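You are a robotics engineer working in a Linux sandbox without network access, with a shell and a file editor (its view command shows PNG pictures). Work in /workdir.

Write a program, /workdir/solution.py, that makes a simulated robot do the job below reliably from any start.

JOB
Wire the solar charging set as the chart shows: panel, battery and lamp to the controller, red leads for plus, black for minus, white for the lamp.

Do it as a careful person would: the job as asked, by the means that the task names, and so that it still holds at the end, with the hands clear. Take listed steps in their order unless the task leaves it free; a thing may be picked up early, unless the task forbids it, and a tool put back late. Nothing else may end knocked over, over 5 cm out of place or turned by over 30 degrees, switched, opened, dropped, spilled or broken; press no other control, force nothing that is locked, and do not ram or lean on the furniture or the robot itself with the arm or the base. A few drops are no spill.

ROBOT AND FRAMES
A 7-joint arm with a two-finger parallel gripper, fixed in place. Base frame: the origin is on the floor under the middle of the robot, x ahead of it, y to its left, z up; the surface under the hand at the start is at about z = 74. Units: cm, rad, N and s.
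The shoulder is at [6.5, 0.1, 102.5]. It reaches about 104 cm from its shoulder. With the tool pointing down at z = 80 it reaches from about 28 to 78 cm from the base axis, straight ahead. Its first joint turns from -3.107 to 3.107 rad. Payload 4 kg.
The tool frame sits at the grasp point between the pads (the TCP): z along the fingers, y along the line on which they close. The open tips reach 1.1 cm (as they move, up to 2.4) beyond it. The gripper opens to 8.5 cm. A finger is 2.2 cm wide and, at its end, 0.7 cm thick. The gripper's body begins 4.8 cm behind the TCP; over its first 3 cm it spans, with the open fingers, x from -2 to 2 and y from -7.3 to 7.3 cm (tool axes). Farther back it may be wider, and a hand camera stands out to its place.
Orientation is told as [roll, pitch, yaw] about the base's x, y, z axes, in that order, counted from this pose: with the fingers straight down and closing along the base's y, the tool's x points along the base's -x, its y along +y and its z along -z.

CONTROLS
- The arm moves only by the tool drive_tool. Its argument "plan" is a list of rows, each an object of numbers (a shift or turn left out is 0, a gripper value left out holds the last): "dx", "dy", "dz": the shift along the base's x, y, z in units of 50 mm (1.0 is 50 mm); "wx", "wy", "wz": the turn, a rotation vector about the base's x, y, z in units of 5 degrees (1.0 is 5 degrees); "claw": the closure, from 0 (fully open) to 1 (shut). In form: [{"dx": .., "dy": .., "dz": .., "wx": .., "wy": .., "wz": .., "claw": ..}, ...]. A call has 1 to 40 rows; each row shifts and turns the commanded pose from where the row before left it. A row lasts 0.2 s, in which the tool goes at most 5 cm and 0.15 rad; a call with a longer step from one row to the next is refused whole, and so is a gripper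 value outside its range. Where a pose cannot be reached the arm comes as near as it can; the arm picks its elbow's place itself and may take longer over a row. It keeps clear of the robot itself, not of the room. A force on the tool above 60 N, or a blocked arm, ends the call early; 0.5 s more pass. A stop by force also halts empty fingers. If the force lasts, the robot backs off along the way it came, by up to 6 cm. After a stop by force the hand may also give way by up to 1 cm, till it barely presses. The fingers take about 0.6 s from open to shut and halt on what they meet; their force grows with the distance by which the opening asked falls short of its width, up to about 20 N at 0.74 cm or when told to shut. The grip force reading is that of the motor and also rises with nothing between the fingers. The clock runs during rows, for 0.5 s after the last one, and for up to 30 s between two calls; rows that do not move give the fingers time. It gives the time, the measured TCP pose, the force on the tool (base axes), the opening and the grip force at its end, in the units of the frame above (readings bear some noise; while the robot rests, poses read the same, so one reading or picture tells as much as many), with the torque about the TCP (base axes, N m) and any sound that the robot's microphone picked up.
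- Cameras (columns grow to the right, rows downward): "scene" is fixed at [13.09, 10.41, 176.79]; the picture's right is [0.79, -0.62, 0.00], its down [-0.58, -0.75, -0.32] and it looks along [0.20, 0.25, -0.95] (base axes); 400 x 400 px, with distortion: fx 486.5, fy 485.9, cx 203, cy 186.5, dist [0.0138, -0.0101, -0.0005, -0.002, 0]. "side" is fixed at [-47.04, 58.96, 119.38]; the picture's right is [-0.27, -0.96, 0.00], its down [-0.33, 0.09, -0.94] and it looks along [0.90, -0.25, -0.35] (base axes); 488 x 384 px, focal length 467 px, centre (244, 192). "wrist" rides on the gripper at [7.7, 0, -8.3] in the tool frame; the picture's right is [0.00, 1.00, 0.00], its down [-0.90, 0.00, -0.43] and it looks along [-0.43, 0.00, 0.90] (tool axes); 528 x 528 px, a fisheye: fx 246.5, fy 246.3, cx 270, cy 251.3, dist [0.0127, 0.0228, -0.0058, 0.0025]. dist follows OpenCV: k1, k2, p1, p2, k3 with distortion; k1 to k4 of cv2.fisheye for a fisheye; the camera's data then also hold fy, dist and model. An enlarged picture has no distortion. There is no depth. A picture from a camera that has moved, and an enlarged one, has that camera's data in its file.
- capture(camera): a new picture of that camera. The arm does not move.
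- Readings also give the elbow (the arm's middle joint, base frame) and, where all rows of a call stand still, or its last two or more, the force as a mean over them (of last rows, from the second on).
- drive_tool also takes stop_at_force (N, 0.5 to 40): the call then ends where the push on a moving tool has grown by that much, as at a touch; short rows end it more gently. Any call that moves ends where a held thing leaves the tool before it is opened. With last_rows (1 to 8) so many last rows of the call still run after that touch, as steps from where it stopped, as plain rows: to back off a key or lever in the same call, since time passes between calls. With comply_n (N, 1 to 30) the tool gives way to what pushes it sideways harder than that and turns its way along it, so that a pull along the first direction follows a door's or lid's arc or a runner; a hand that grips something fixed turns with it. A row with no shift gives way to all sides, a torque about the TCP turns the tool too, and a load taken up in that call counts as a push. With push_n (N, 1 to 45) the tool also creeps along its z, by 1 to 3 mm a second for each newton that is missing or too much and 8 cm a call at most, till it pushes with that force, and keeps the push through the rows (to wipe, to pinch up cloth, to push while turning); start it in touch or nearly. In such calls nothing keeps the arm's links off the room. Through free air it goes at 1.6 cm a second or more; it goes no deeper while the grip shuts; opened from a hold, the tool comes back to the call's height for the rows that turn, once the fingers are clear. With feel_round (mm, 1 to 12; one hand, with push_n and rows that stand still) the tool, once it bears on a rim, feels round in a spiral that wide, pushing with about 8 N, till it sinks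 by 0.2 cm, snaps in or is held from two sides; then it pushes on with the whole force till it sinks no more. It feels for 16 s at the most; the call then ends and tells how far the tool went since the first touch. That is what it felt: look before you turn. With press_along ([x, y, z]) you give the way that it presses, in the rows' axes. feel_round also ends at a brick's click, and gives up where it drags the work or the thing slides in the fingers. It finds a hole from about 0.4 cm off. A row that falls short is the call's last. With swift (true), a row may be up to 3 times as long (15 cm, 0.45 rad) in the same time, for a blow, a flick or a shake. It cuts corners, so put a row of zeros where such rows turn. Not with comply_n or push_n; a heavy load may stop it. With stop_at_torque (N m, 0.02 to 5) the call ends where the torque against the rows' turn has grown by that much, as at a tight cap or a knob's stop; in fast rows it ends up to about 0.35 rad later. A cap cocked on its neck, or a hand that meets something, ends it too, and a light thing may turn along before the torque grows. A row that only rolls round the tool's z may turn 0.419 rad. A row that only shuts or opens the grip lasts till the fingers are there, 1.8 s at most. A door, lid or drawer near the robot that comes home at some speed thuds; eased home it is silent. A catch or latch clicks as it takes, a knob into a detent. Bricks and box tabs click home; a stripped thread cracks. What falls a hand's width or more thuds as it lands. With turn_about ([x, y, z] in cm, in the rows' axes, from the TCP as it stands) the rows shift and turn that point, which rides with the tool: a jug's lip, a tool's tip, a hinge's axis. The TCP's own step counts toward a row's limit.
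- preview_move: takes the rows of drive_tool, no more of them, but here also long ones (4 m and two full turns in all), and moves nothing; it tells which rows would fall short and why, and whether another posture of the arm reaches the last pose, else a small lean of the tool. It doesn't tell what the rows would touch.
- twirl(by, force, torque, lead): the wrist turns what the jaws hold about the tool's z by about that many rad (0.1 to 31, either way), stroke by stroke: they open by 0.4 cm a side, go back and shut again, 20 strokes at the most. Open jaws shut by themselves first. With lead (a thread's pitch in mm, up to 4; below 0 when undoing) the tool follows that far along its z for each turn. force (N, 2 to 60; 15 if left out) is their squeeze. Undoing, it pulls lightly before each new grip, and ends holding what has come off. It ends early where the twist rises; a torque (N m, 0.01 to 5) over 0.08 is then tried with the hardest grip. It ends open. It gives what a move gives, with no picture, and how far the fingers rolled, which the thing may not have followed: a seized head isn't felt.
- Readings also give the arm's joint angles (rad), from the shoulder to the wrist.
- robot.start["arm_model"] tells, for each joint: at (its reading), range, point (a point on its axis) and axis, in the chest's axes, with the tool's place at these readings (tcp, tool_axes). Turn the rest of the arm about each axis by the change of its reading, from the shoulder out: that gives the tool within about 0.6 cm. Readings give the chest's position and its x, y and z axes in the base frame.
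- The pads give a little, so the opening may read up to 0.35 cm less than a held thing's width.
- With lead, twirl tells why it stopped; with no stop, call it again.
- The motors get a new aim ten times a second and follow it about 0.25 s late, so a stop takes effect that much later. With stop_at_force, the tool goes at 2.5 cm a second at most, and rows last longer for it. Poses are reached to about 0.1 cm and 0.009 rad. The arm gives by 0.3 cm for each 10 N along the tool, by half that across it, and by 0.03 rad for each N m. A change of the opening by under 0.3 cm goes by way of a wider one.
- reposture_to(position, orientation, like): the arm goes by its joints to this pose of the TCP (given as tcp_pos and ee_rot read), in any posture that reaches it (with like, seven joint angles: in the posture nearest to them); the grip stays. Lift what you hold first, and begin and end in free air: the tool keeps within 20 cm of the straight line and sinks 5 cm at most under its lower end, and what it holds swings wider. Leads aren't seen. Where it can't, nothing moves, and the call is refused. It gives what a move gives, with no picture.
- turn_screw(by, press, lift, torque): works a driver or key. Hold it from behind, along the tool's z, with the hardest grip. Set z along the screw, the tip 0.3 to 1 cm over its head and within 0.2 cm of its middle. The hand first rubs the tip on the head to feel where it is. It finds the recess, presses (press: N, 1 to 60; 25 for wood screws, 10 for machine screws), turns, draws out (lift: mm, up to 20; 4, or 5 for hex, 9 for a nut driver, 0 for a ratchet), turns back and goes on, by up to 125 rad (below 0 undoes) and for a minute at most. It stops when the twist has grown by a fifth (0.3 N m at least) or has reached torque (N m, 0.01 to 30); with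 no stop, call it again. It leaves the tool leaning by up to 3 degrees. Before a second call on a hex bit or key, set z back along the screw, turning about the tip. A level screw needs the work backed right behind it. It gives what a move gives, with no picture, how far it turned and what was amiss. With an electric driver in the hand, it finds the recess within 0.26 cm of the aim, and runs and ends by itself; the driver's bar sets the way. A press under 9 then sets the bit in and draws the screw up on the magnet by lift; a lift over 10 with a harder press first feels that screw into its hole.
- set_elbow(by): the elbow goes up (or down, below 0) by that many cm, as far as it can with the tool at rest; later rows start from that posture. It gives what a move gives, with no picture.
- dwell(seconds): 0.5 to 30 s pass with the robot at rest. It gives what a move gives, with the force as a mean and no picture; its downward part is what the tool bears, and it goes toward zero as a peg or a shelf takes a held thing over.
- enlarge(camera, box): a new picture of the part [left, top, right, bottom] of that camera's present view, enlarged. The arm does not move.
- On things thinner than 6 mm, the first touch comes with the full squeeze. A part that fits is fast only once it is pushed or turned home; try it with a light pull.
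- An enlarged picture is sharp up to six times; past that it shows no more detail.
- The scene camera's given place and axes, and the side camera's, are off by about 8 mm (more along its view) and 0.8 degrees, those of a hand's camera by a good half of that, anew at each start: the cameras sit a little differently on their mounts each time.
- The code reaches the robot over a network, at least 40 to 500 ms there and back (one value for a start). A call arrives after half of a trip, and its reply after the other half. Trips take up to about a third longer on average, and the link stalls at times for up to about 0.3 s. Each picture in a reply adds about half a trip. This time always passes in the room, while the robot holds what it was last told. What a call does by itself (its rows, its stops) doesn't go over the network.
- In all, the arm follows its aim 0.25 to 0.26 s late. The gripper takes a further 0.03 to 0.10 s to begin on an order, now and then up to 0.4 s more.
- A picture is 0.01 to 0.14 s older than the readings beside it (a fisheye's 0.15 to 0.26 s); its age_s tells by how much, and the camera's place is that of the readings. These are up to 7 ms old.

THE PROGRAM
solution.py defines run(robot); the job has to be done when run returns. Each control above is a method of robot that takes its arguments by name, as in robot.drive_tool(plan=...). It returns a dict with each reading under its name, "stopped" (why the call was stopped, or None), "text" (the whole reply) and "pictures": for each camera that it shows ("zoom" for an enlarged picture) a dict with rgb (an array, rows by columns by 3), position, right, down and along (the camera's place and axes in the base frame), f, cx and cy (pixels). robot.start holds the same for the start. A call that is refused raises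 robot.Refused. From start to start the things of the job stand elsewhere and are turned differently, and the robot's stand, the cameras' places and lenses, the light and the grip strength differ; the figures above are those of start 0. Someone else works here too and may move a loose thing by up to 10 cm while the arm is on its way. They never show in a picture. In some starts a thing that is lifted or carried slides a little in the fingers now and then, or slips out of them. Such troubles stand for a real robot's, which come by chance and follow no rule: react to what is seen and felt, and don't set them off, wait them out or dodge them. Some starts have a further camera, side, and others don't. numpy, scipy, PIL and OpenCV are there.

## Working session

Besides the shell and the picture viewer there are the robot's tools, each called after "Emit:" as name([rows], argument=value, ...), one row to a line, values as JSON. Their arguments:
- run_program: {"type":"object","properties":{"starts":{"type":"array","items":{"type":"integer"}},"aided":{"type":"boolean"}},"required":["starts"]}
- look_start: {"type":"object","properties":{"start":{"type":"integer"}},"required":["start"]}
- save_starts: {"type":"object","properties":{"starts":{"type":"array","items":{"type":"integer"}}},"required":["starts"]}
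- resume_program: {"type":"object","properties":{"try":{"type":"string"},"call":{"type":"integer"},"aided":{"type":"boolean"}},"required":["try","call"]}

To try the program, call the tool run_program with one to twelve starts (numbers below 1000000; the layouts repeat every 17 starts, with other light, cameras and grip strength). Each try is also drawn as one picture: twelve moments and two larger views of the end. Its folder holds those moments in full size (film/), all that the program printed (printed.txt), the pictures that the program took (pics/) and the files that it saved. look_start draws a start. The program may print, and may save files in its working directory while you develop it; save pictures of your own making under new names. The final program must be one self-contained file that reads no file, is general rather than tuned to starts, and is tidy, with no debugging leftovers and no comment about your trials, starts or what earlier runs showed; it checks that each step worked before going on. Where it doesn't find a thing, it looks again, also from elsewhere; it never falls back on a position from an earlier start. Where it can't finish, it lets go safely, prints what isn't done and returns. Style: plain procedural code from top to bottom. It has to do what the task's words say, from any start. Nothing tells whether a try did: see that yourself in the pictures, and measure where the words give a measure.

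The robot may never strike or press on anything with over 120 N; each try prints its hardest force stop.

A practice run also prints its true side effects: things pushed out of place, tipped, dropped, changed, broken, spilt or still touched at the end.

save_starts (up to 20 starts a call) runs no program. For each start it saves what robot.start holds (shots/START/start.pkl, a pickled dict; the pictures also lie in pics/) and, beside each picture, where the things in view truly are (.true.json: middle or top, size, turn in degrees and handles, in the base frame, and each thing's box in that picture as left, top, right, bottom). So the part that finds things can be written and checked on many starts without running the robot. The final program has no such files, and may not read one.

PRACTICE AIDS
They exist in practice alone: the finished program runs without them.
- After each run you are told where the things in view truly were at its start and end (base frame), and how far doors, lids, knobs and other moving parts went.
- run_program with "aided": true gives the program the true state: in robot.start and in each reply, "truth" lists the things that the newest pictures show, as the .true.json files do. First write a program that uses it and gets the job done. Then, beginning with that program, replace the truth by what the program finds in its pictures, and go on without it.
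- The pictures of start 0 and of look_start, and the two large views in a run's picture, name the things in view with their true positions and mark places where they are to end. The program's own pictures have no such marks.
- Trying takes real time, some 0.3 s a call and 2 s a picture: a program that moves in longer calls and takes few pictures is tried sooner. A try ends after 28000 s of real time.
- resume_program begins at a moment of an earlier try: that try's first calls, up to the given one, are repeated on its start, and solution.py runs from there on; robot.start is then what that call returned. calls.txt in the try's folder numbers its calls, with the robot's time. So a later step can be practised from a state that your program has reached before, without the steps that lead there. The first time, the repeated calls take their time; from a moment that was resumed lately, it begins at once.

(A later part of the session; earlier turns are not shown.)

```bash
cd /workdir; ls; wc -l src/*.py solution.py; cat src/d_work.py
```

```text
build.sh
dev
pics
runs
shots
solution.py
src
start0
view
   239 src/a_base.py
   192 src/b_set.py
   228 src/c_leads.py
   463 src/d_work.py
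    17 src/dbg.py
   161 src/z_aided.py
    26 src/z_survey.py
  1139 solution.py
  2465 total


# ------------------------------------------------------------------ looking

def travel(st, pos, axes):
    """Rises clear of the leads and goes to a pose; a cable that catches on the fingers is slackened first."""
    for _ in range(6):
        here, turn = aimed_pose(st)
        way = [(np.r_[here[:2], 12], turn)] if here[2] < 11 else []
        if drive(st, way + [(pos, axes)], step=1.5, rest=3, stop_at_force=GUARD):
            return True
        st.story += "^"  #DBG
        shift(st, 0 * Z, rest=4)
        pull = (tool_force(st) + 0.5 * Y) * [1, 1, 0]
        here, turn = aimed_pose(st)
        slack = here + 3 * pull / max(np.linalg.norm(pull), 0.1) - 2 * (here[2] > 10) * Z
        slack[1] = min(slack[1], max(here[1], -4.5))
        drive(st, [(slack, turn)], step=0.5, stop_at_force=GUARD)
        set_opening(st, min(st.reply["opening"] + 0.8, 4))
    return False


def look_down(st, x, y, corners):
    """A picture of these points from straight above a place, or None if the hand cannot get there."""
    axes = hand_axes(0, 0)
    eye = np.array([np.clip(x, st.sockets[0].pos[0] - 5, st.sockets[-1].pos[0] + 3), min(y, -7), 27])
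    return close_picture(st, corners) if travel(st, eye - axes @ st.lens.pos, axes) else None


def overview(st, misses):
    """Top view of the table with its loose plugs; after misses it looks from elsewhere and takes fainter ones."""
    left, right = st.sockets[0].pos[0] - 11, st.sockets[-1].pos[0] + 10
    across, ahead = ((0, 0), (-9, 0), (9, 1), (3, -4))[misses % 4]
    if not travel(st, *viewpoint(st, np.array([(left + right) / 2 + across, ahead - 17, 0]), 42, 0, -0.15, 0.28)):
        return None
    edges = np.linspace(left, right, 7)
    pictures = [close_picture(st, combinations([edges[i] - 5, edges[i + 2] + 5], [2, -33], [0])) for i in (0, 2, 4)]
    dbg_keep("over", pics=pictures, truth=st.truths[-3:], filled=[s.filled for s in st.sockets], time=st.reply["time_s"])  #DBG
    doubtful = [socket for socket in st.sockets if socket.filled and not plug_seen(st, pictures, socket)]
    inspect(st, doubtful)
    view = top_view(st, pictures, (left, -TABLE_DEPTH - 5), (right, 0))
    view.plugs = [plug for colour in COLOURS if empty_sockets(st, colour)
                  for plug in find_plugs(st, view, colour)[:empty_sockets(st, colour)]
                  if plug.fit > max(0.8 - 0.1 * misses, 0.5)]
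    return view


def inspect(st, sockets):
    """Looks closely at filled sockets and notes which are empty; returns the gaps of plugs that are not home."""
    proud = []
    while sockets:
        group = [socket for socket in sockets if socket.pos[0] < sockets[0].pos[0] + 16.5]
        sockets = sockets[len(group):]
        left, right = group[0].pos[0], group[-1].pos[0]
        picture = look_down(st, (left + right) / 2, 0, combinations([left - 4, right + 4], [1, -10], [SOCKET_Z]))
        dbg_keep("inspect", pics=[picture], truth=st.truths[-1:], xs=[s.pos[0] for s in group], time=st.reply["time_s"])  #DBG
        for socket in group if picture else ():
            socket.filled = plug_seen(st, [picture], socket)
            gap = plug_gap(st, [picture], socket)
            dbg("inspect %.0f %s %.2f" % (socket.pos[0], socket.filled, gap))  #DBG
            if not socket.filled: st.story += " LOST%d" % round(socket.pos[0])  #DBG
            if socket.filled and gap > 0.28:
                proud.append((socket, gap))
    return proud


def look_at(st, plug):
    """A close top view round a plug, and the plug as it lies now; None for what is not seen."""
    x, y = plug.pose[:2]
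    picture = look_down(st, x, y, [[x - 16, y, 0], [x + 16, y, 0], [x, y - 18, 0], [x, y + 12, 0]])
    if not picture:
        return None, None
    dbg_keep("local", pics=[picture], truth=st.truths[-1:], filled=[s.filled for s in st.sockets], plug=plug.pose, colour=plug.colour, time=st.reply["time_s"])  #DBG
    view = top_view(st, [picture], (x - 17, max(y - 19, -TABLE_DEPTH - 5)), (x + 17, y + 13))
    plug = next((found for found in find_plugs(st, view, plug.colour, near=plug.pose)
                 if found.fit > min(plug.fit - 0.3, 0.75)), None)
    if plug:
        plug.cable = trace_cable(view, plug, 20)
    return view, plug


# ------------------------------------------------------- choosing the moves

def hand_clear(st, poses, lean, width):
    """At which poses of the pads on the table the hand stays off the modules, the plugs in them and the sides."""
    back = np.tan(lean)
    corners = [(1.2, width / 2 + 0.8), (2.2 - 7 * back, 6.8), (-2.2 - 7 * back, 6.8), (-10.5 - 7 * back, 3)]
    x, y = np.moveaxis(spread(poses, [(a, side * b) for a, b in corners for side in (-1, 1)]), -1, 0)
    clear = ((y < -1.2) & (x > st.sockets[0].pos[0] - SIDE_ROOM) & (x < st.sockets[-1].pos[0] + SIDE_ROOM)).all(axis=-1)
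    x, y = np.moveaxis(spread(poses, patch(np.array([-1.5, 1.5]) - 3.6 * back, (0, width / 2 + 2), 0.8)), -1, 0)
    for socket in st.sockets:
        if socket.filled:
            clear &= ~((abs(x - socket.pos[0]) < 0.9) & (y > -HOME - TAIL - 0.6)).any(axis=-1)
    return clear & (abs(poses[..., 2]) <= MAX_YAW) & (poses[..., 1] > -TABLE_DEPTH)


def hand_pose(pose, lean, lift=0.0):
    """Tool pose with the pads round a barrel at a pose on the table, or so much above it."""
    axes = hand_axes(pose[2], lean)
    height = FINGER * np.cos(lean) + 1.1 * np.sin(lean)
    return np.r_[pose[:2], height + lift] - (height - BARREL / 2) * np.tan(lean) * heading(pose[2]), axes


def grips(st, view, plug):
    """Ways to take hold of a plug, the best first; only those with a lean can plug it in."""
    spots = [(-0.25, LEAN, 0.0), (-0.6, LEAN, 0.3)] + [(ahead, 0.0, 1.2 + 0.2 * abs(ahead)) for ahead in (0, 0.8, -0.8)]
    spots = [(np.r_[spread(plug.pose, [(ahead, 0)])[0], plug.pose[2]], -ahead, BARREL, lean, base)
             for ahead, lean, base in spots if plug.fit > 0.75]
    spots += [(plug.cable[i], TAIL + i * STEP, CABLE, 0.0, 2.2 + 0.08 * i) for i in range(3, len(plug.cable) - 3, 2)]
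    found = []
    for pose, behind, thickness, lean, base in spots:
        mess = clutter(view, plug, behind - TAIL - 4, behind + 4)
        tried = sum(np.linalg.norm(pose[:2] - at[:2]) < 0.8 and lean == with_lean for at, with_lean in st.failures)
        for reverse in (0,) if lean else (0, np.pi):
            pads = np.r_[pose[:2], wrap(pose[2] + reverse)]
            for width, tight in ((thickness + 1.2, 0.0), (thickness + 0.7, 0.4)):
                under, between, around = (read(view, mess, spread(pads, patch(*part, 0.1))).mean() for part in (
                    ((-1.3, 1.3), (width / 2 - 0.1, width / 2 + 0.9)), ((-1.3, 1.3), (0, width / 2)),
                    ((-1.8, 1.8), (0, width / 2 + 1.4))))
                cost = base + tight + 0.1 * reverse + 2 * tried + 70 * (under + between) + 6 * around
                if hand_clear(st, pads, lean, width):
                    found.append(SimpleNamespace(pads=pads, behind=behind, thickness=thickness, lean=lean,
                                                 width=width, cost=cost))
    return sorted(found, key=lambda grip: grip.cost)


def loop_reach(sockets, places):
    """Under 1 for places that the hanging leads of these sockets may come to cover."""
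    left, right = sockets[0].pos[0], sockets[-1].pos[0]
    return np.hypot((places[..., 0] - (left + right) / 2) / ((right - left) / 2 + 3.3),
                    np.minimum(places[..., 1] + HOME + TAIL, 0) / 15.5)


def free_places(st, view, plug, grip, move):
    """Poses of the pads that lay a plug where it can be taken for plugging, the best first."""
    far = 14 if move.avoid else 9
    shifts = combinations(np.arange(-9, 9.1), np.arange(-far, 9.1), [0, -0.5, 0.5, -1.0, 1.0, -1.4, 1.4])
    shifts = shifts[np.linalg.norm(shifts[:, :2], axis=1) > 2.5]
    pads, yaws = grip.pads[:2] + shifts[:, :2], shifts[:, 2]
    turns = yaws - plug.pose[2]
    if grip.thickness == CABLE:
        trailing = plug.pose[:2] - pads
        pulled = (np.linalg.norm(trailing, axis=1) > grip.behind + 1.5) & (yaws == 0)
        pads, yaws = pads[pulled], angle_of(trailing[pulled].T)
        turns = yaws - angle_of(plug.pose[:2] - grip.pads[:2])
    laid = np.c_[spread(np.c_[pads, yaws], [(grip.behind, 0)])[:, 0], yaws]
    pads = np.c_[pads, grip.pads[2] + wrap(turns)]
    mess = clutter(view, plug, 0, grip.behind + 12)
    cost = (60 * read(view, mess, spread(laid, patch((-2.2, 2.8), (0, 2.4), 0.25))).mean(axis=1)
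            + 10 * read(view, mess, spread(laid, patch((-3, 3.5), (0, 3.3), 0.3))).mean(axis=1)
            + 60 * read(view, mess, spread(pads, patch((-1.5, 1.5), (0, 2.0), 0.25))).mean(axis=1)
            + 0.12 * np.linalg.norm(pads[:, :2] - grip.pads[:2], axis=1) + 0.6 * abs(yaws)
            + 5 * ~hand_clear(st, laid, LEAN, 3.5) + np.maximum(laid[:, 1] + 6.5, 0) + np.maximum(-22 - laid[:, 1], 0))
    if move.avoid:
        cost += 30 * np.maximum(1.1 - loop_reach(move.avoid, laid), 0)
    allowed = hand_clear(st, pads, grip.lean, grip.width)
    if move.anchor:
        tail = move.anchor.pos[:2] - (0, HOME + TAIL)
        allowed &= np.linalg.norm(pads[:, :2] - tail, axis=1) < CABLE_LENGTH - grip.behind - 2
    order = np.argsort(cost[allowed])
    return pads[allowed][order], cost[allowed][order]


def hardship(st, view, plug):
    """What speaks against handling this plug next."""
    plug.cable = trace_cable(view, plug, 14)
    options = grips(st, view, plug)
    failures = sum(np.linalg.norm(plug.pose[:2] - at[:2]) < 1.5 for at, _ in st.failures)
    return 5 * failures + (4 * min(options[0].cost, 5) if options else 40)


def clearing_move(st, view, sockets):
    """A move that lays a plug of a later lead out of the way of these sockets' leads, or None."""
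    colours = {socket.colour for socket in sockets}
    plugs = [plug for plug in view.plugs if plug.colour not in colours and loop_reach(sockets, plug.pose) < 1
             and not any(socket.filled for socket in st.sockets if socket.colour == plug.colour)]
    if not plugs:
        return None
    plug = min(plugs, key=lambda plug: hardship(st, view, plug))
    return SimpleNamespace(plug=plug, socket=None, anchor=None, avoid=sockets)


def plugging_move(st, view, sockets):
    """The move that best takes a plug to one of these sockets; None if their leads are not made out."""
    moves = []
    for colour in COLOURS:
        empty = [socket for socket in sockets if socket.colour == colour and not socket.filled]
        anchor = next((socket for socket in sockets if socket.colour == colour and socket.filled), None)
        leads = loose_leads(st, view, colour) if empty else None
        lead = next((lead for lead in leads or () if len(lead) == len(empty)), None)
        if lead is None:
            continue
        mean_yaw = angle_of(sum(heading(plug.pose[2]) for plug in lead))
        lead = sorted(lead, key=lambda plug: plug.pose[:2] @ [np.cos(mean_yaw), np.sin(mean_yaw)])
        for plug, socket in zip(lead, empty):
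            cost = hardship(st, view, plug) + 8 * sum(
                abs(other.pose[0] - socket.pos[0]) < 2.3 and other.pose[1] > -15
                for other in view.plugs if other is not plug)
            if len(lead) == 2:
                partner, side = (lead[1], 1) if plug is lead[0] else (lead[0], -1)
                bend = spread(plug.pose, [(-8, 0)])[0]
                passes = np.interp(partner.pose[1], [min(bend[1], -8), -4], [bend[0], socket.pos[0]])
                cost += 0.7 * np.linalg.norm(plug.pose[:2] - socket.pos[:2])
                cost += 15 * ((partner.pose[0] - passes) * side < 2.5)
            moves.append(SimpleNamespace(plug=plug, socket=socket, anchor=anchor, avoid=None, cost=cost))
    dbg("moves", ["%.1f %s %s f%.2f >%d" % (m.cost, m.plug.colour, np.round(m.plug.pose, 1), m.plug.fit, round(m.socket.pos[0])) for m in moves])  #DBG
    return min(moves, key=lambda move: move.cost, default=None)


# ------------------------------------------------------- handling the plugs

def reachable(st, poses):
    rows, _ = plan_rows(st, poses, 20.0, 0.5)
    reply = st.robot.preview_move(plan=rows)
    if "every row is in reach" not in reply["text"]: dbg("preview", reply["text"][:300].replace("\n", " | "))  #DBG
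    return "every row is in reach" in reply["text"]


def settle(st, pos):
    """Takes out what the arm is off from a place."""
    for _ in range(2):
        error = pos - tool_pose(st)[0]
        if np.linalg.norm(error) > 0.15:
            shift(st, error, stop_at_force=GUARD)


def touch_down(st, pads, lean):
    """Lowers the fingers at a pose till they touch, and eases off; returns whether that was the bare table."""
    level = hand_pose(pads, lean)[0][2]
    if shift(st, (level + 1.0 - aimed_pose(st)[0][2]) * Z, step=0.5, rest=0, stop_at_force=3):
        shift(st, -1.5 * Z, step=0.2, rest=0, stop_at_force=3)
    height = tool_pose(st)[0][2] - level
    st.table = min(st.table, height)
    shift(st, 0.13 * Z)
    dbg("touch %.2f" % height)  #DBG
    return height < st.table + 0.18


def let_go(st, width):
    """Opens the fingers and draws them back."""
    set_opening(st, width)
    shift(st, -2.5 * aimed_pose(st)[1][:, 2], step=0.5, rest=0, stop_at_force=GUARD)


def holds(st, thickness):
    return max(thickness - 0.3, 0.1) < st.reply["opening"] < thickness + 0.2


def take(st, grip):
    """Takes hold of a plug or its cable on the table; False, with the fingers open, if that failed."""
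    pos, axes = hand_pose(grip.pads, grip.lean, CARRY)
    set_opening(st, grip.width)
    if drive(st, [(np.r_[pos[:2], 13], axes), (pos, axes)], step=1.5, stop_at_force=GUARD):
        settle(st, pos)
        if touch_down(st, grip.pads, grip.lean) and np.linalg.norm((tool_pose(st)[0] - pos)[:2]) < 0.5:
            set_opening(st, 0)
    dbg("take: opening %.2f" % st.reply["opening"])  #DBG
    if holds(st, grip.thickness):
        return True
    let_go(st, grip.width)
    return False


def lay_down(st, grip, pads, lift):
    """Carries what the fingers hold so much above the table to a pose and leaves it there."""
    pos, axes = aimed_pose(st)
    goal = hand_pose(pads, grip.lean, lift)[0]
    height = max(goal[2], pos[2])
    yaws = np.linspace(angle_of(-axes[:, 0]), pads[2], 5)
    way = [(np.r_[xy, height], hand_axes(yaw, grip.lean)) for xy, yaw in zip(np.linspace(pos[:2], goal[:2], 5), yaws)]
    if not drive(st, way, step=0.5, stop_at_force=GUARD):
        st.story += "s"  #DBG
        back = (pos - aimed_pose(st)[0]) * [1, 1, 0]
        shift(st, back * min(2.5 / (np.linalg.norm(back) + 1e-6), 1), step=0.5, stop_at_force=GUARD)
    if aimed_pose(st)[0][1] < -HOME - TAIL:
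        touch_down(st, pads, grip.lean)
    let_go(st, grip.width)


def push_home(st, socket, barrel):
    """Pushes the held plug into the socket before it; returns whether it snapped in and how far it is from home."""
    def gap():
        pos, axes = tool_pose(st)
        return socket.pos[1] - HOME - (pos + axes @ barrel)[1]

    st.heard = ""
    shift(st, (gap() + 0.3) * Y, step=0.2, rest=0, stop_at_force=6)
    first = gap()  #DBG
    if 0.7 < gap() < 2.2:
        st.reply = st.robot.drive_tool(plan=[{"dx": 0.0}] * 3, push_n=12, feel_round=5,
                                       press_along=st.frame[:, 1].tolist())
        note_reply(st)
        st.aim = base_pose(st.reply)
        dbg_move(st, st.aim, "feel")  #DBG
    if gap() < 1.0:
        shift(st, (max(gap(), 0) + 1.2) * Y, step=0.15, rest=3, stop_at_force=17)
    dbg("push: first %.2f gap %.2f heard %r" % (first, gap(), st.heard))  #DBG
    return "snap" in st.heard, gap()


def is_fast(st):
    """Tries the held plug with a light pull."""
    before = tool_pose(st)[0][1]
    shift(st, -0.7 * Y, step=0.1, rest=0, stop_at_force=3)
    dbg("pull: moved %.2f" % (before - tool_pose(st)[0][1]))  #DBG
    return before - tool_pose(st)[0][1] < 0.15


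def socket_grip(socket, gap):
    """Tool pose with the pads round a plug that sticks in its socket, gap short of home."""
    x, y, z = socket.pos
    return hand_pose(np.array([x, y - HOME - gap - 0.3, 0]), LEAN, z - BARREL / 2 - 0.1)


def regrip(st, socket, gap):
    """Grips a plug that sticks in its socket anew; returns its barrel's place in the tool."""
    pos, axes = socket_grip(socket, gap)
    set_opening(st, BARREL + 0.9)
    drive(st, [(pos, axes)], step=0.4, stop_at_force=GUARD)
    set_opening(st, 0)
    return (socket.pos - (HOME + gap) * Y - tool_pose(st)[0]) @ axes


def seat(st, socket, barrel):
    """Pushes the held plug home, gripping it anew if it sticks; True once it is fast."""
    for last in (False, False, True):
        snapped, gap = push_home(st, socket, barrel)
        if (snapped or last) and gap < 0.7 + snapped and is_fast(st):
            return True
        if last or gap > TIP[socket.colour] - HOME - 0.3:
            return False
        barrel = regrip(st, socket, 0.5)
        if not holds(st, BARREL):
            return False


def press_again(st, socket, gap):
    """Pushes a plug home that stands out of its socket."""
    pos, axes = socket_grip(socket, gap)
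    st.story += " P%d" % round(socket.pos[0])  #DBG
    set_opening(st, BARREL + 0.9)
    if travel(st, pos - 7 * axes[:, 2], axes):
        settle(st, pos - 7 * axes[:, 2])
        barrel = regrip(st, socket, gap)
        if holds(st, BARREL):
            push_home(st, socket, barrel)
            is_fast(st)
        let_go(st, BARREL + 1.2)


def plug_in(st, view, plug, grip, socket):
    """Carries the held plug to its socket and seats it; lays it down again if that fails."""
    pos, axes = tool_pose(st)
    barrel = (np.r_[plug.pose[:2], BARREL / 2] - pos) @ axes * [1, 0, 1]
    square = hand_axes(0, LEAN)
    front = socket.pos - (TIP[plug.colour] + 1.0) * Y - square @ barrel
    high = pos[2] + CARRY
    way = [(np.r_[pos[:2], high], axes), (np.r_[pos[0], min(pos[1], -7.5), high], square),
           (np.r_[front[0], front[1] - 1.0, high], square), (front, square)]
    if drive(st, way, step=0.5, stop_at_force=GUARD) and holds(st, BARREL):
        settle(st, front)
        socket.filled = seat(st, socket, barrel)
        if not socket.filled:
            drive(st, [(front, square), (front - 2.5 * Y + 1.7 * Z, square)], step=0.5, stop_at_force=15)
    if socket.filled or st.reply["opening"] < 0.1:
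        let_go(st, BARREL + 1.2)
        return
    here = tool_pose(st)[0]
    spots = combinations(here[0] + np.arange(-8, 8.1), np.arange(min(here[1], -7), min(here[1], -7) - 11, -1.0), [0])
    cost = (60 * read(view, clutter(view, plug), spread(spots, patch((-2.2, 2.8), (0, 2.6), 0.25))).mean(axis=1)
            + 0.12 * np.linalg.norm(spots[:, :2] - here[:2], axis=1) + 50 * ~hand_clear(st, spots, LEAN, 3.5)
            + 0.1 * np.linalg.norm(spots[:, :2] - plug.pose[:2], axis=1))
    lay_down(st, grip, spots[np.argmin(cost)], CARRY)


def choose_grip(st, view, plug, move):
    """The best grip within reach, with the pose at which to lay the plug down; None for one that plugs it in."""
    options = []
    for grip in grips(st, view, plug)[:14]:
        if options and grip.cost > min(option[0] for option in options):
            break
        if grip.lean and move.socket:
            options.append((grip.cost, grip, None))
        elif grip.width > grip.thickness + 1 or all(grip.behind != option[1].behind for option in options):
            places, costs = free_places(st, view, plug, grip, move)
            options += [(grip.cost + 0.5 * cost, grip, place) for place, cost in zip(places[:9:8], costs[:9:8])]
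    for cost, grip, place in sorted(options, key=lambda option: option[0]):
        dbg("grip %s f%.2f cost %.1f/%.1f behind %.1f lean %.1f w %.1f at %s to %s" % (np.round(plug.pose, 2), plug.fit, grip.cost, cost, grip.behind, grip.lean, grip.width, np.round(grip.pads, 1), place if place is None else np.round(place, 1)))  #DBG
        if reachable(st, [hand_pose(pads, grip.lean) for pads in (grip.pads, place) if pads is not None]):
            return grip, place
    return None, None


def make_move(st, whole_view, move):
    """Plugs a plug in or, where that is not the aim or it cannot be gripped for that, lays it in a better place."""
    view, plug = look_at(st, move.plug)
    grip, place = choose_grip(st, view, plug, move) if plug else (None, None)
    st.story += " %s%s" % (move.plug.colour[0], "?" if not grip else round(move.socket.pos[0]) if place is None else "~p"[bool(move.avoid)] + "c" * (grip.thickness == CABLE))  #DBG
    if not grip:
        st.failures.append((move.plug.pose, None))
    elif not take(st, grip):
        st.failures.append((grip.pads, grip.lean))
        st.story += "x"  #DBG
    elif place is None:
        plug_in(st, whole_view, plug, grip, move.socket)
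        st.story += "" if move.socket.filled else "!"  #DBG
    else:
        swept = spread(np.linspace(grip.pads, place, 30), patch((-1.6, 1.6), (0, 2.0), 0.3))
        crossing = read(view, clutter(view, plug, 0, grip.behind + 14), swept).mean(axis=1).max() > 0.02
        st.story += "h" * bool(crossing)  #DBG
        lay_down(st, grip, place, CARRY if crossing else 1.2)


def wire(st):
    """Makes the chart's connections in its order, then checks that every plug is home; True if so."""
    steps = [[st.sockets[number] for number in numbers] for _, numbers in CHART]
    misses = clearings = 0
    for _ in range(60):
        view = overview(st, misses)
        if view is None or misses > 8:
            return False
        sockets = next((step for step in steps if not all(socket.filled for socket in step)), None)
        if sockets is None:
            proud = inspect(st, st.sockets)
            if not proud and all(socket.filled for socket in st.sockets):
                return True
            for socket, gap in proud:
                press_again(st, socket, gap)
            misses += 3
            continue
        move = clearing_move(st, view, sockets) if clearings < 5 else None
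        clearings += move is not None
        move = move or plugging_move(st, view, sockets)
        misses = 0 if move else misses + 1
        if move:
            make_move(st, view, move)
        else: st.story += " -"  #DBG
    return False


def run(robot):
    pos, axes = base_pose(robot.start)
    st = SimpleNamespace(robot=robot, reply=robot.start, aim=(pos, axes), origin=pos, frame=axes,
                         cam_error=np.zeros(6), heard="", failures=[], table=0.2)
    st.truths, st.story = [], ""  #DBG
    st.lens = camera(st, robot.start["pictures"]["wrist"])
    row = find_row(st)
    if not row or not survey(st, row):
        print("Not done: the sockets were not found, so nothing is wired.")
        return
    dbg_keep("state", state={k: v for k, v in vars(st).items() if k not in ("robot", "truths")})  #DBG
    import atexit; atexit.register(dbg_dump)  #DBG
    done = wire(st)
    pos, axes = aimed_pose(st)
    travel(st, np.r_[pos[0], min(pos[1], -10), max(pos[2], 25)], axes)
    print(st.story); dbg_dump()  #DBG
    missing = [name for name, numbers in CHART if not all(st.sockets[number].filled for number in numbers)]
    if done:
        print("Done: panel, battery and lamp are wired to the controller.")
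    elif missing:
        print("Not done: not wired to the controller: " + ", ".join(missing) + ".")
    else:
        print("Not done: not every plug could be seen to be home.")
```

```bash
cd /workdir; cat src/a_base.py src/dbg.py; cat build.sh
```

```text
"""Wires the solar charging set: panel, battery and lamp to the controller.

All work is done in the set's own frame (cm): x to the right along the row of
sockets, y into the modules' front faces, z up from the table.
"""
from types import SimpleNamespace

import cv2
import numpy as np
from scipy import ndimage
from scipy.optimize import least_squares
from scipy.spatial.transform import Rotation

SHOULDER_X = 6.5        # base frame
TABLE_Z = 74.0          # base frame; refined from the sockets
SOCKET_Z = 4.2          # sockets above the table
LOOK_Z = 35.0           # height of the hand while it searches
DISC_R = 0.95           # coloured disc round a socket
TABLE_DEPTH = 30.0      # free table in front of the sockets
SIDE_ROOM = 13.0        # free space beyond the outer sockets
COLOURS = ("red", "black", "white")
# The chart, in sockets counted from the left: panel + -, controller's panel + -,
# battery + - and lamp, battery + -, lamp.
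CHART = (("panel", (0, 1, 2, 3)), ("battery", (4, 5, 7, 8)), ("lamp", (6, 9)))

# A plug, measured from the middle of its barrel.
BARREL = 1.2            # diameter
CABLE = 0.4             # diameter
TIP = {"red": 2.9, "black": 2.9, "white": 2.3}
TAIL = 2.2
HOME = 1.4              # from the socket's face when it is pushed home
CABLE_LENGTH = 33.0     # from tail to tail

LEAN = 0.26             # keeps the hand off the modules while it plugs
MAX_YAW = 1.95          # keeps the hand camera off the modules
CARRY = 5.3             # lifts the fingertips over hanging cables
GUARD = 4.0             # N; ends any move near the leads
FINGER = 2.38           # nearly shut tips beyond the TCP
CELL = 0.1              # grid of the top views
STEP = 0.5              # between the points of a traced cable
TOOL_DOWN = np.diag([-1.0, 1.0, -1.0])
X, Y, Z = np.eye(3)


# ---------------------------------------------------------------- geometry

def heading(angle):
    """Level unit vector, turned by angle to the left from y."""
    return np.array([-np.sin(angle), np.cos(angle), 0.0])


def angle_of(vector):
    return np.arctan2(-vector[0], vector[1])


def wrap(angle):
    return (angle + np.pi) % (2 * np.pi) - np.pi


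def hand_axes(yaw, lean):
    """Tool axes with the fingers leaning toward heading(yaw) and the camera behind them."""
    return Rotation.from_euler("xyz", [0, -lean, yaw + np.pi / 2]).as_matrix() @ TOOL_DOWN


def project(cam, points):
    """Pixels at which a camera sees points."""
    c = (np.asarray(points, float) - cam.pos) @ cam.axes
    if cam.model == "fisheye":
        r = np.hypot(c[..., 0], c[..., 1]) + 1e-9
        t = np.arctan2(r, c[..., 2])
        scale = t * (1 + sum(k * t ** (2 * i + 2) for i, k in enumerate(cam.dist))) / r
    else:
        scale = 1 / np.maximum(c[..., 2], 1e-6)
    return c[..., :2] * scale[..., None] * cam.f + cam.centre


def sight_lines(cam, pixels):
    """Unit directions in which a camera sees pixels."""
    pixels = np.asarray(pixels, float).reshape(-1, 1, 2)
    matrix = np.array([[cam.f[0], 0, cam.centre[0]], [0, cam.f[1], cam.centre[1]], [0, 0, 1]])
    undo = cv2.fisheye.undistortPoints if cam.model == "fisheye" else cv2.undistortPoints
    flat = undo(pixels, matrix, cam.dist).reshape(-1, 2)
    lines = np.c_[flat, np.ones(len(flat))] @ cam.axes.T
    return lines / np.linalg.norm(lines, axis=1, keepdims=True)


def on_level(cam, pixels, z):
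    """Points at height z that a camera sees at pixels."""
    lines = sight_lines(cam, pixels)
    return cam.pos + lines * (z - cam.pos[2]) / np.minimum(lines[:, 2:], -1e-3)


def sample(cam, points, image=None):
    """The picture's values at a grid of points; nan outside of it."""
    pixels = project(cam, points).astype(np.float32)
    return cv2.remap(cam.rgb if image is None else image, pixels[..., 0], pixels[..., 1],
                     cv2.INTER_LINEAR, borderMode=cv2.BORDER_CONSTANT, borderValue=(np.nan,) * 3)


def camera(st, picture, error=np.zeros(6)):
    """A picture with its camera's place in the working frame, corrected for a mounting error."""
    axes = np.array([picture["right"], picture["down"], picture["along"]], float).T
    pos = np.asarray(picture["position"], float) + axes @ error[:3]
    axes = axes @ Rotation.from_rotvec(error[3:]).as_matrix()
    return SimpleNamespace(
        rgb=np.asarray(picture["rgb"], np.float32), model=picture.get("model"),
        pos=(pos - st.origin) @ st.frame, axes=st.frame.T @ axes,
        f=np.array([picture["f"], picture.get("fy", picture["f"])], float),
        centre=np.array([picture["cx"], picture["cy"]], float),
        dist=np.asarray(picture.get("dist", np.zeros(4)), float))


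def set_frame(st, origin, yaw):
    """Moves the working frame to a place and turn given in the present one."""
    st.origin = st.origin + st.frame @ origin
    st.frame = st.frame @ Rotation.from_rotvec(yaw * Z).as_matrix()


# --------------------------------------------------------------------- arm

def base_pose(reply):
    return (np.array(reply["tcp_pos"], float),
            Rotation.from_euler("xyz", reply["ee_rot"]).as_matrix() @ TOOL_DOWN)


def tool_pose(st):
    """Measured place and axes of the tool."""
    pos, axes = base_pose(st.reply)
    return (pos - st.origin) @ st.frame, st.frame.T @ axes


def aimed_pose(st):
    """Commanded place and axes of the tool."""
    return (st.aim[0] - st.origin) @ st.frame, st.frame.T @ st.aim[1]


def tool_force(st):
    return np.array(st.reply.get("mean force", st.reply["contact_force"]), float) @ st.frame


def note_reply(st):
    st.heard += " ".join(line for line in st.reply["text"].splitlines() if line.startswith("heard"))


def plan_rows(st, poses, step, turn_step=0.11):
    """Rows that lead through poses (place, axes) in straight lines, and the pose after each."""
    rows, aims = [], []
    pos, axes = st.aim
    for goal, goal_axes in poses:
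        goal, goal_axes = st.origin + st.frame @ goal, st.frame @ goal_axes
        turn = Rotation.from_matrix(goal_axes @ axes.T).as_rotvec()
        count = int(np.ceil(max(np.linalg.norm(goal - pos) / step, np.linalg.norm(turn) / turn_step, 1e-6)))
        values = np.r_[(goal - pos) / 5, np.degrees(turn) / 5] / count
        for i in range(1, count + 1):
            rows.append(dict(zip(("dx", "dy", "dz", "wx", "wy", "wz"), map(float, values))))
            aims.append((pos + (goal - pos) * i / count,
                         Rotation.from_rotvec(turn * i / count).as_matrix() @ axes))
        pos, axes = goal, goal_axes
    return rows, aims


def drive(st, poses, step=3.0, rest=2, **options):
    """Leads the tool through poses and lets it rest for some rows; False if it was stopped."""
    rows, aims = plan_rows(st, poses, step)
    rows += [{"dx": 0.0}] * rest
    aims += aims[-1:] * rest
    for first in range(0, len(rows), 40):
        st.reply = st.robot.drive_tool(plan=rows[first:first + 40], **options)
        note_reply(st)
        dbg_move(st, aims[first:first + 40][-1], options)  #DBG
        if st.reply["stopped"]:
            st.aim = base_pose(st.reply)
            return False
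        st.aim = aims[first:first + 40][-1]
    pos, axes = base_pose(st.reply)
    if np.linalg.norm(tool_force(st)) < 1.5 and rest >= 2:
        if np.linalg.norm(pos - st.aim[0]) > 0.25:
            st.aim = pos, st.aim[1]
        if Rotation.from_matrix(axes @ st.aim[1].T).magnitude() > 0.02:
            st.aim = st.aim[0], axes
    return True


def shift(st, by, **options):
    pos, axes = aimed_pose(st)
    return drive(st, [(pos + by, axes)], **options)


def set_opening(st, width):
    """Opens or shuts the fingers to a width in cm; 0 grips."""
    claw = float(np.clip(1 - width / 8.5, 0, 1))
    st.reply = st.robot.drive_tool(plan=[{"claw": claw}, {"claw": claw}])
    dbg_move(st, st.aim, {"claw": claw})  #DBG


def turn_wrist_over(st, pos, axes):
    """Goes to a pose with joint 6 bent backward, which leaves joint 7 room to turn both ways."""
    pos, axes = st.origin + st.frame @ pos, st.frame @ axes
    angles = Rotation.from_matrix(axes @ TOOL_DOWN).as_euler("xyz")
    bearing = float(np.arctan2(pos[1], pos[0] - SHOULDER_X))
    for swing in (1.0, 0.7, 1.2, 0.4, 0.9, 0.2):
        like = [bearing + 0.7 * swing, 0.7, 1.4 * swing, 1.6, 2.5, -1.5, 0.7 * swing]
        try:
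            st.reply = st.robot.reposture_to(position=pos.tolist(), orientation=angles.tolist(), like=like)
        except st.robot.Refused as e:
            dbg("refused", swing, str(e)[:200])  #DBG
            continue
        st.aim = base_pose(st.reply)
        dbg_move(st, st.aim, {"reposture": swing})  #DBG
        joints = st.reply["joint angles"]
        if joints[5] < 0 < min(joints[1], joints[4]):
            return True
    return False


def wrist_picture(st):
    return st.robot.capture(camera="wrist")["pictures"]["wrist"]


def close_picture(st, points):
    """An enlarged picture of the hand camera that takes in these points."""
    pos, axes = tool_pose(st)
    lens = SimpleNamespace(**vars(st.lens))
    lens.pos, lens.axes = pos + axes @ lens.pos, axes @ lens.axes
    pixels = project(lens, points)
    middle = (pixels.min(axis=0) + pixels.max(axis=0)) / 2
    half = np.maximum(np.ptp(pixels, axis=0) / 2, 30)
    size = lens.rgb.shape[1::-1]
    box = np.r_[np.maximum(middle - half, 0), np.minimum(middle + half, size)]
    reply = st.robot.enlarge(camera="wrist", box=[int(v) for v in box])
    st.truths.append(reply.get("truth"))  #DBG
    return reply["pictures"]["zoom"]


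def viewpoint(st, target, distance, yaw, lean, below=0.0):
    """Tool pose from which the hand camera sees target on its axis, or so many rad below it."""
    axes = hand_axes(yaw, lean)
    along = axes @ st.lens.axes @ [0, -np.sin(below), np.cos(below)]
    return target - distance * along - axes @ st.lens.pos, axes


import pickle as _pk, time as _time  #DBG
_LOG = []  #DBG
_OUT = []  #DBG
np.set_printoptions(suppress=True, linewidth=200)  #DBG
def dbg(*a): _OUT.append(" ".join(map(str, a))); open("dbg.txt", "w").write("\n".join(_OUT) + "\n")  #DBG
def dbg_keep(kind, **kw): _LOG.append(dict(kind=kind, **kw))  #DBG
def dbg_dump(): _pk.dump(_LOG, open("log.pkl", "wb"))  #DBG
def dbg_move(st, aim, options):  #DBG
    r = st.reply; p, R = base_pose(r)  #DBG
    q, Q = tool_pose(st)  #DBG
    extra = [l for l in r["text"].split("\n") if any(w in l for w in ("sound", "heard", "click", "thud", "went since"))]  #DBG
    dbg("  t=%.0f" % r["time_s"], np.round(q, 2), "yaw %.0f" % np.degrees(angle_of(-Q[:, 0])), "err", np.round((p - aim[0]) @ st.frame, 2), "F", np.round(tool_force(st), 1), r["opening"], options, (r["stopped"] or "")[:60].replace("the force on the tool changed by as much","FORCE"), extra, np.round(r["joint angles"], 1).tolist())  #DBG
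def dbg_hand(st, barrel, colour):  #DBG
    pos, axes = tool_pose(st); c = pos + axes @ barrel  #DBG
    dbg_keep("front", pic=close_picture(st, [c + 4.5 * Y, c - 3.5 * Y]), truth=st.truths[-1], tool=(pos, axes), barrel=barrel, colour=colour, time=st.reply["time_s"])  #DBG
cd /workdir && cat src/a_base.py src/b_set.py src/c_leads.py src/dbg.py src/d_work.py > solution.py && python3 -m pyflakes solution.py 2>/dev/null; python3 -c "import ast;ast.parse(open('solution.py').read())"
```

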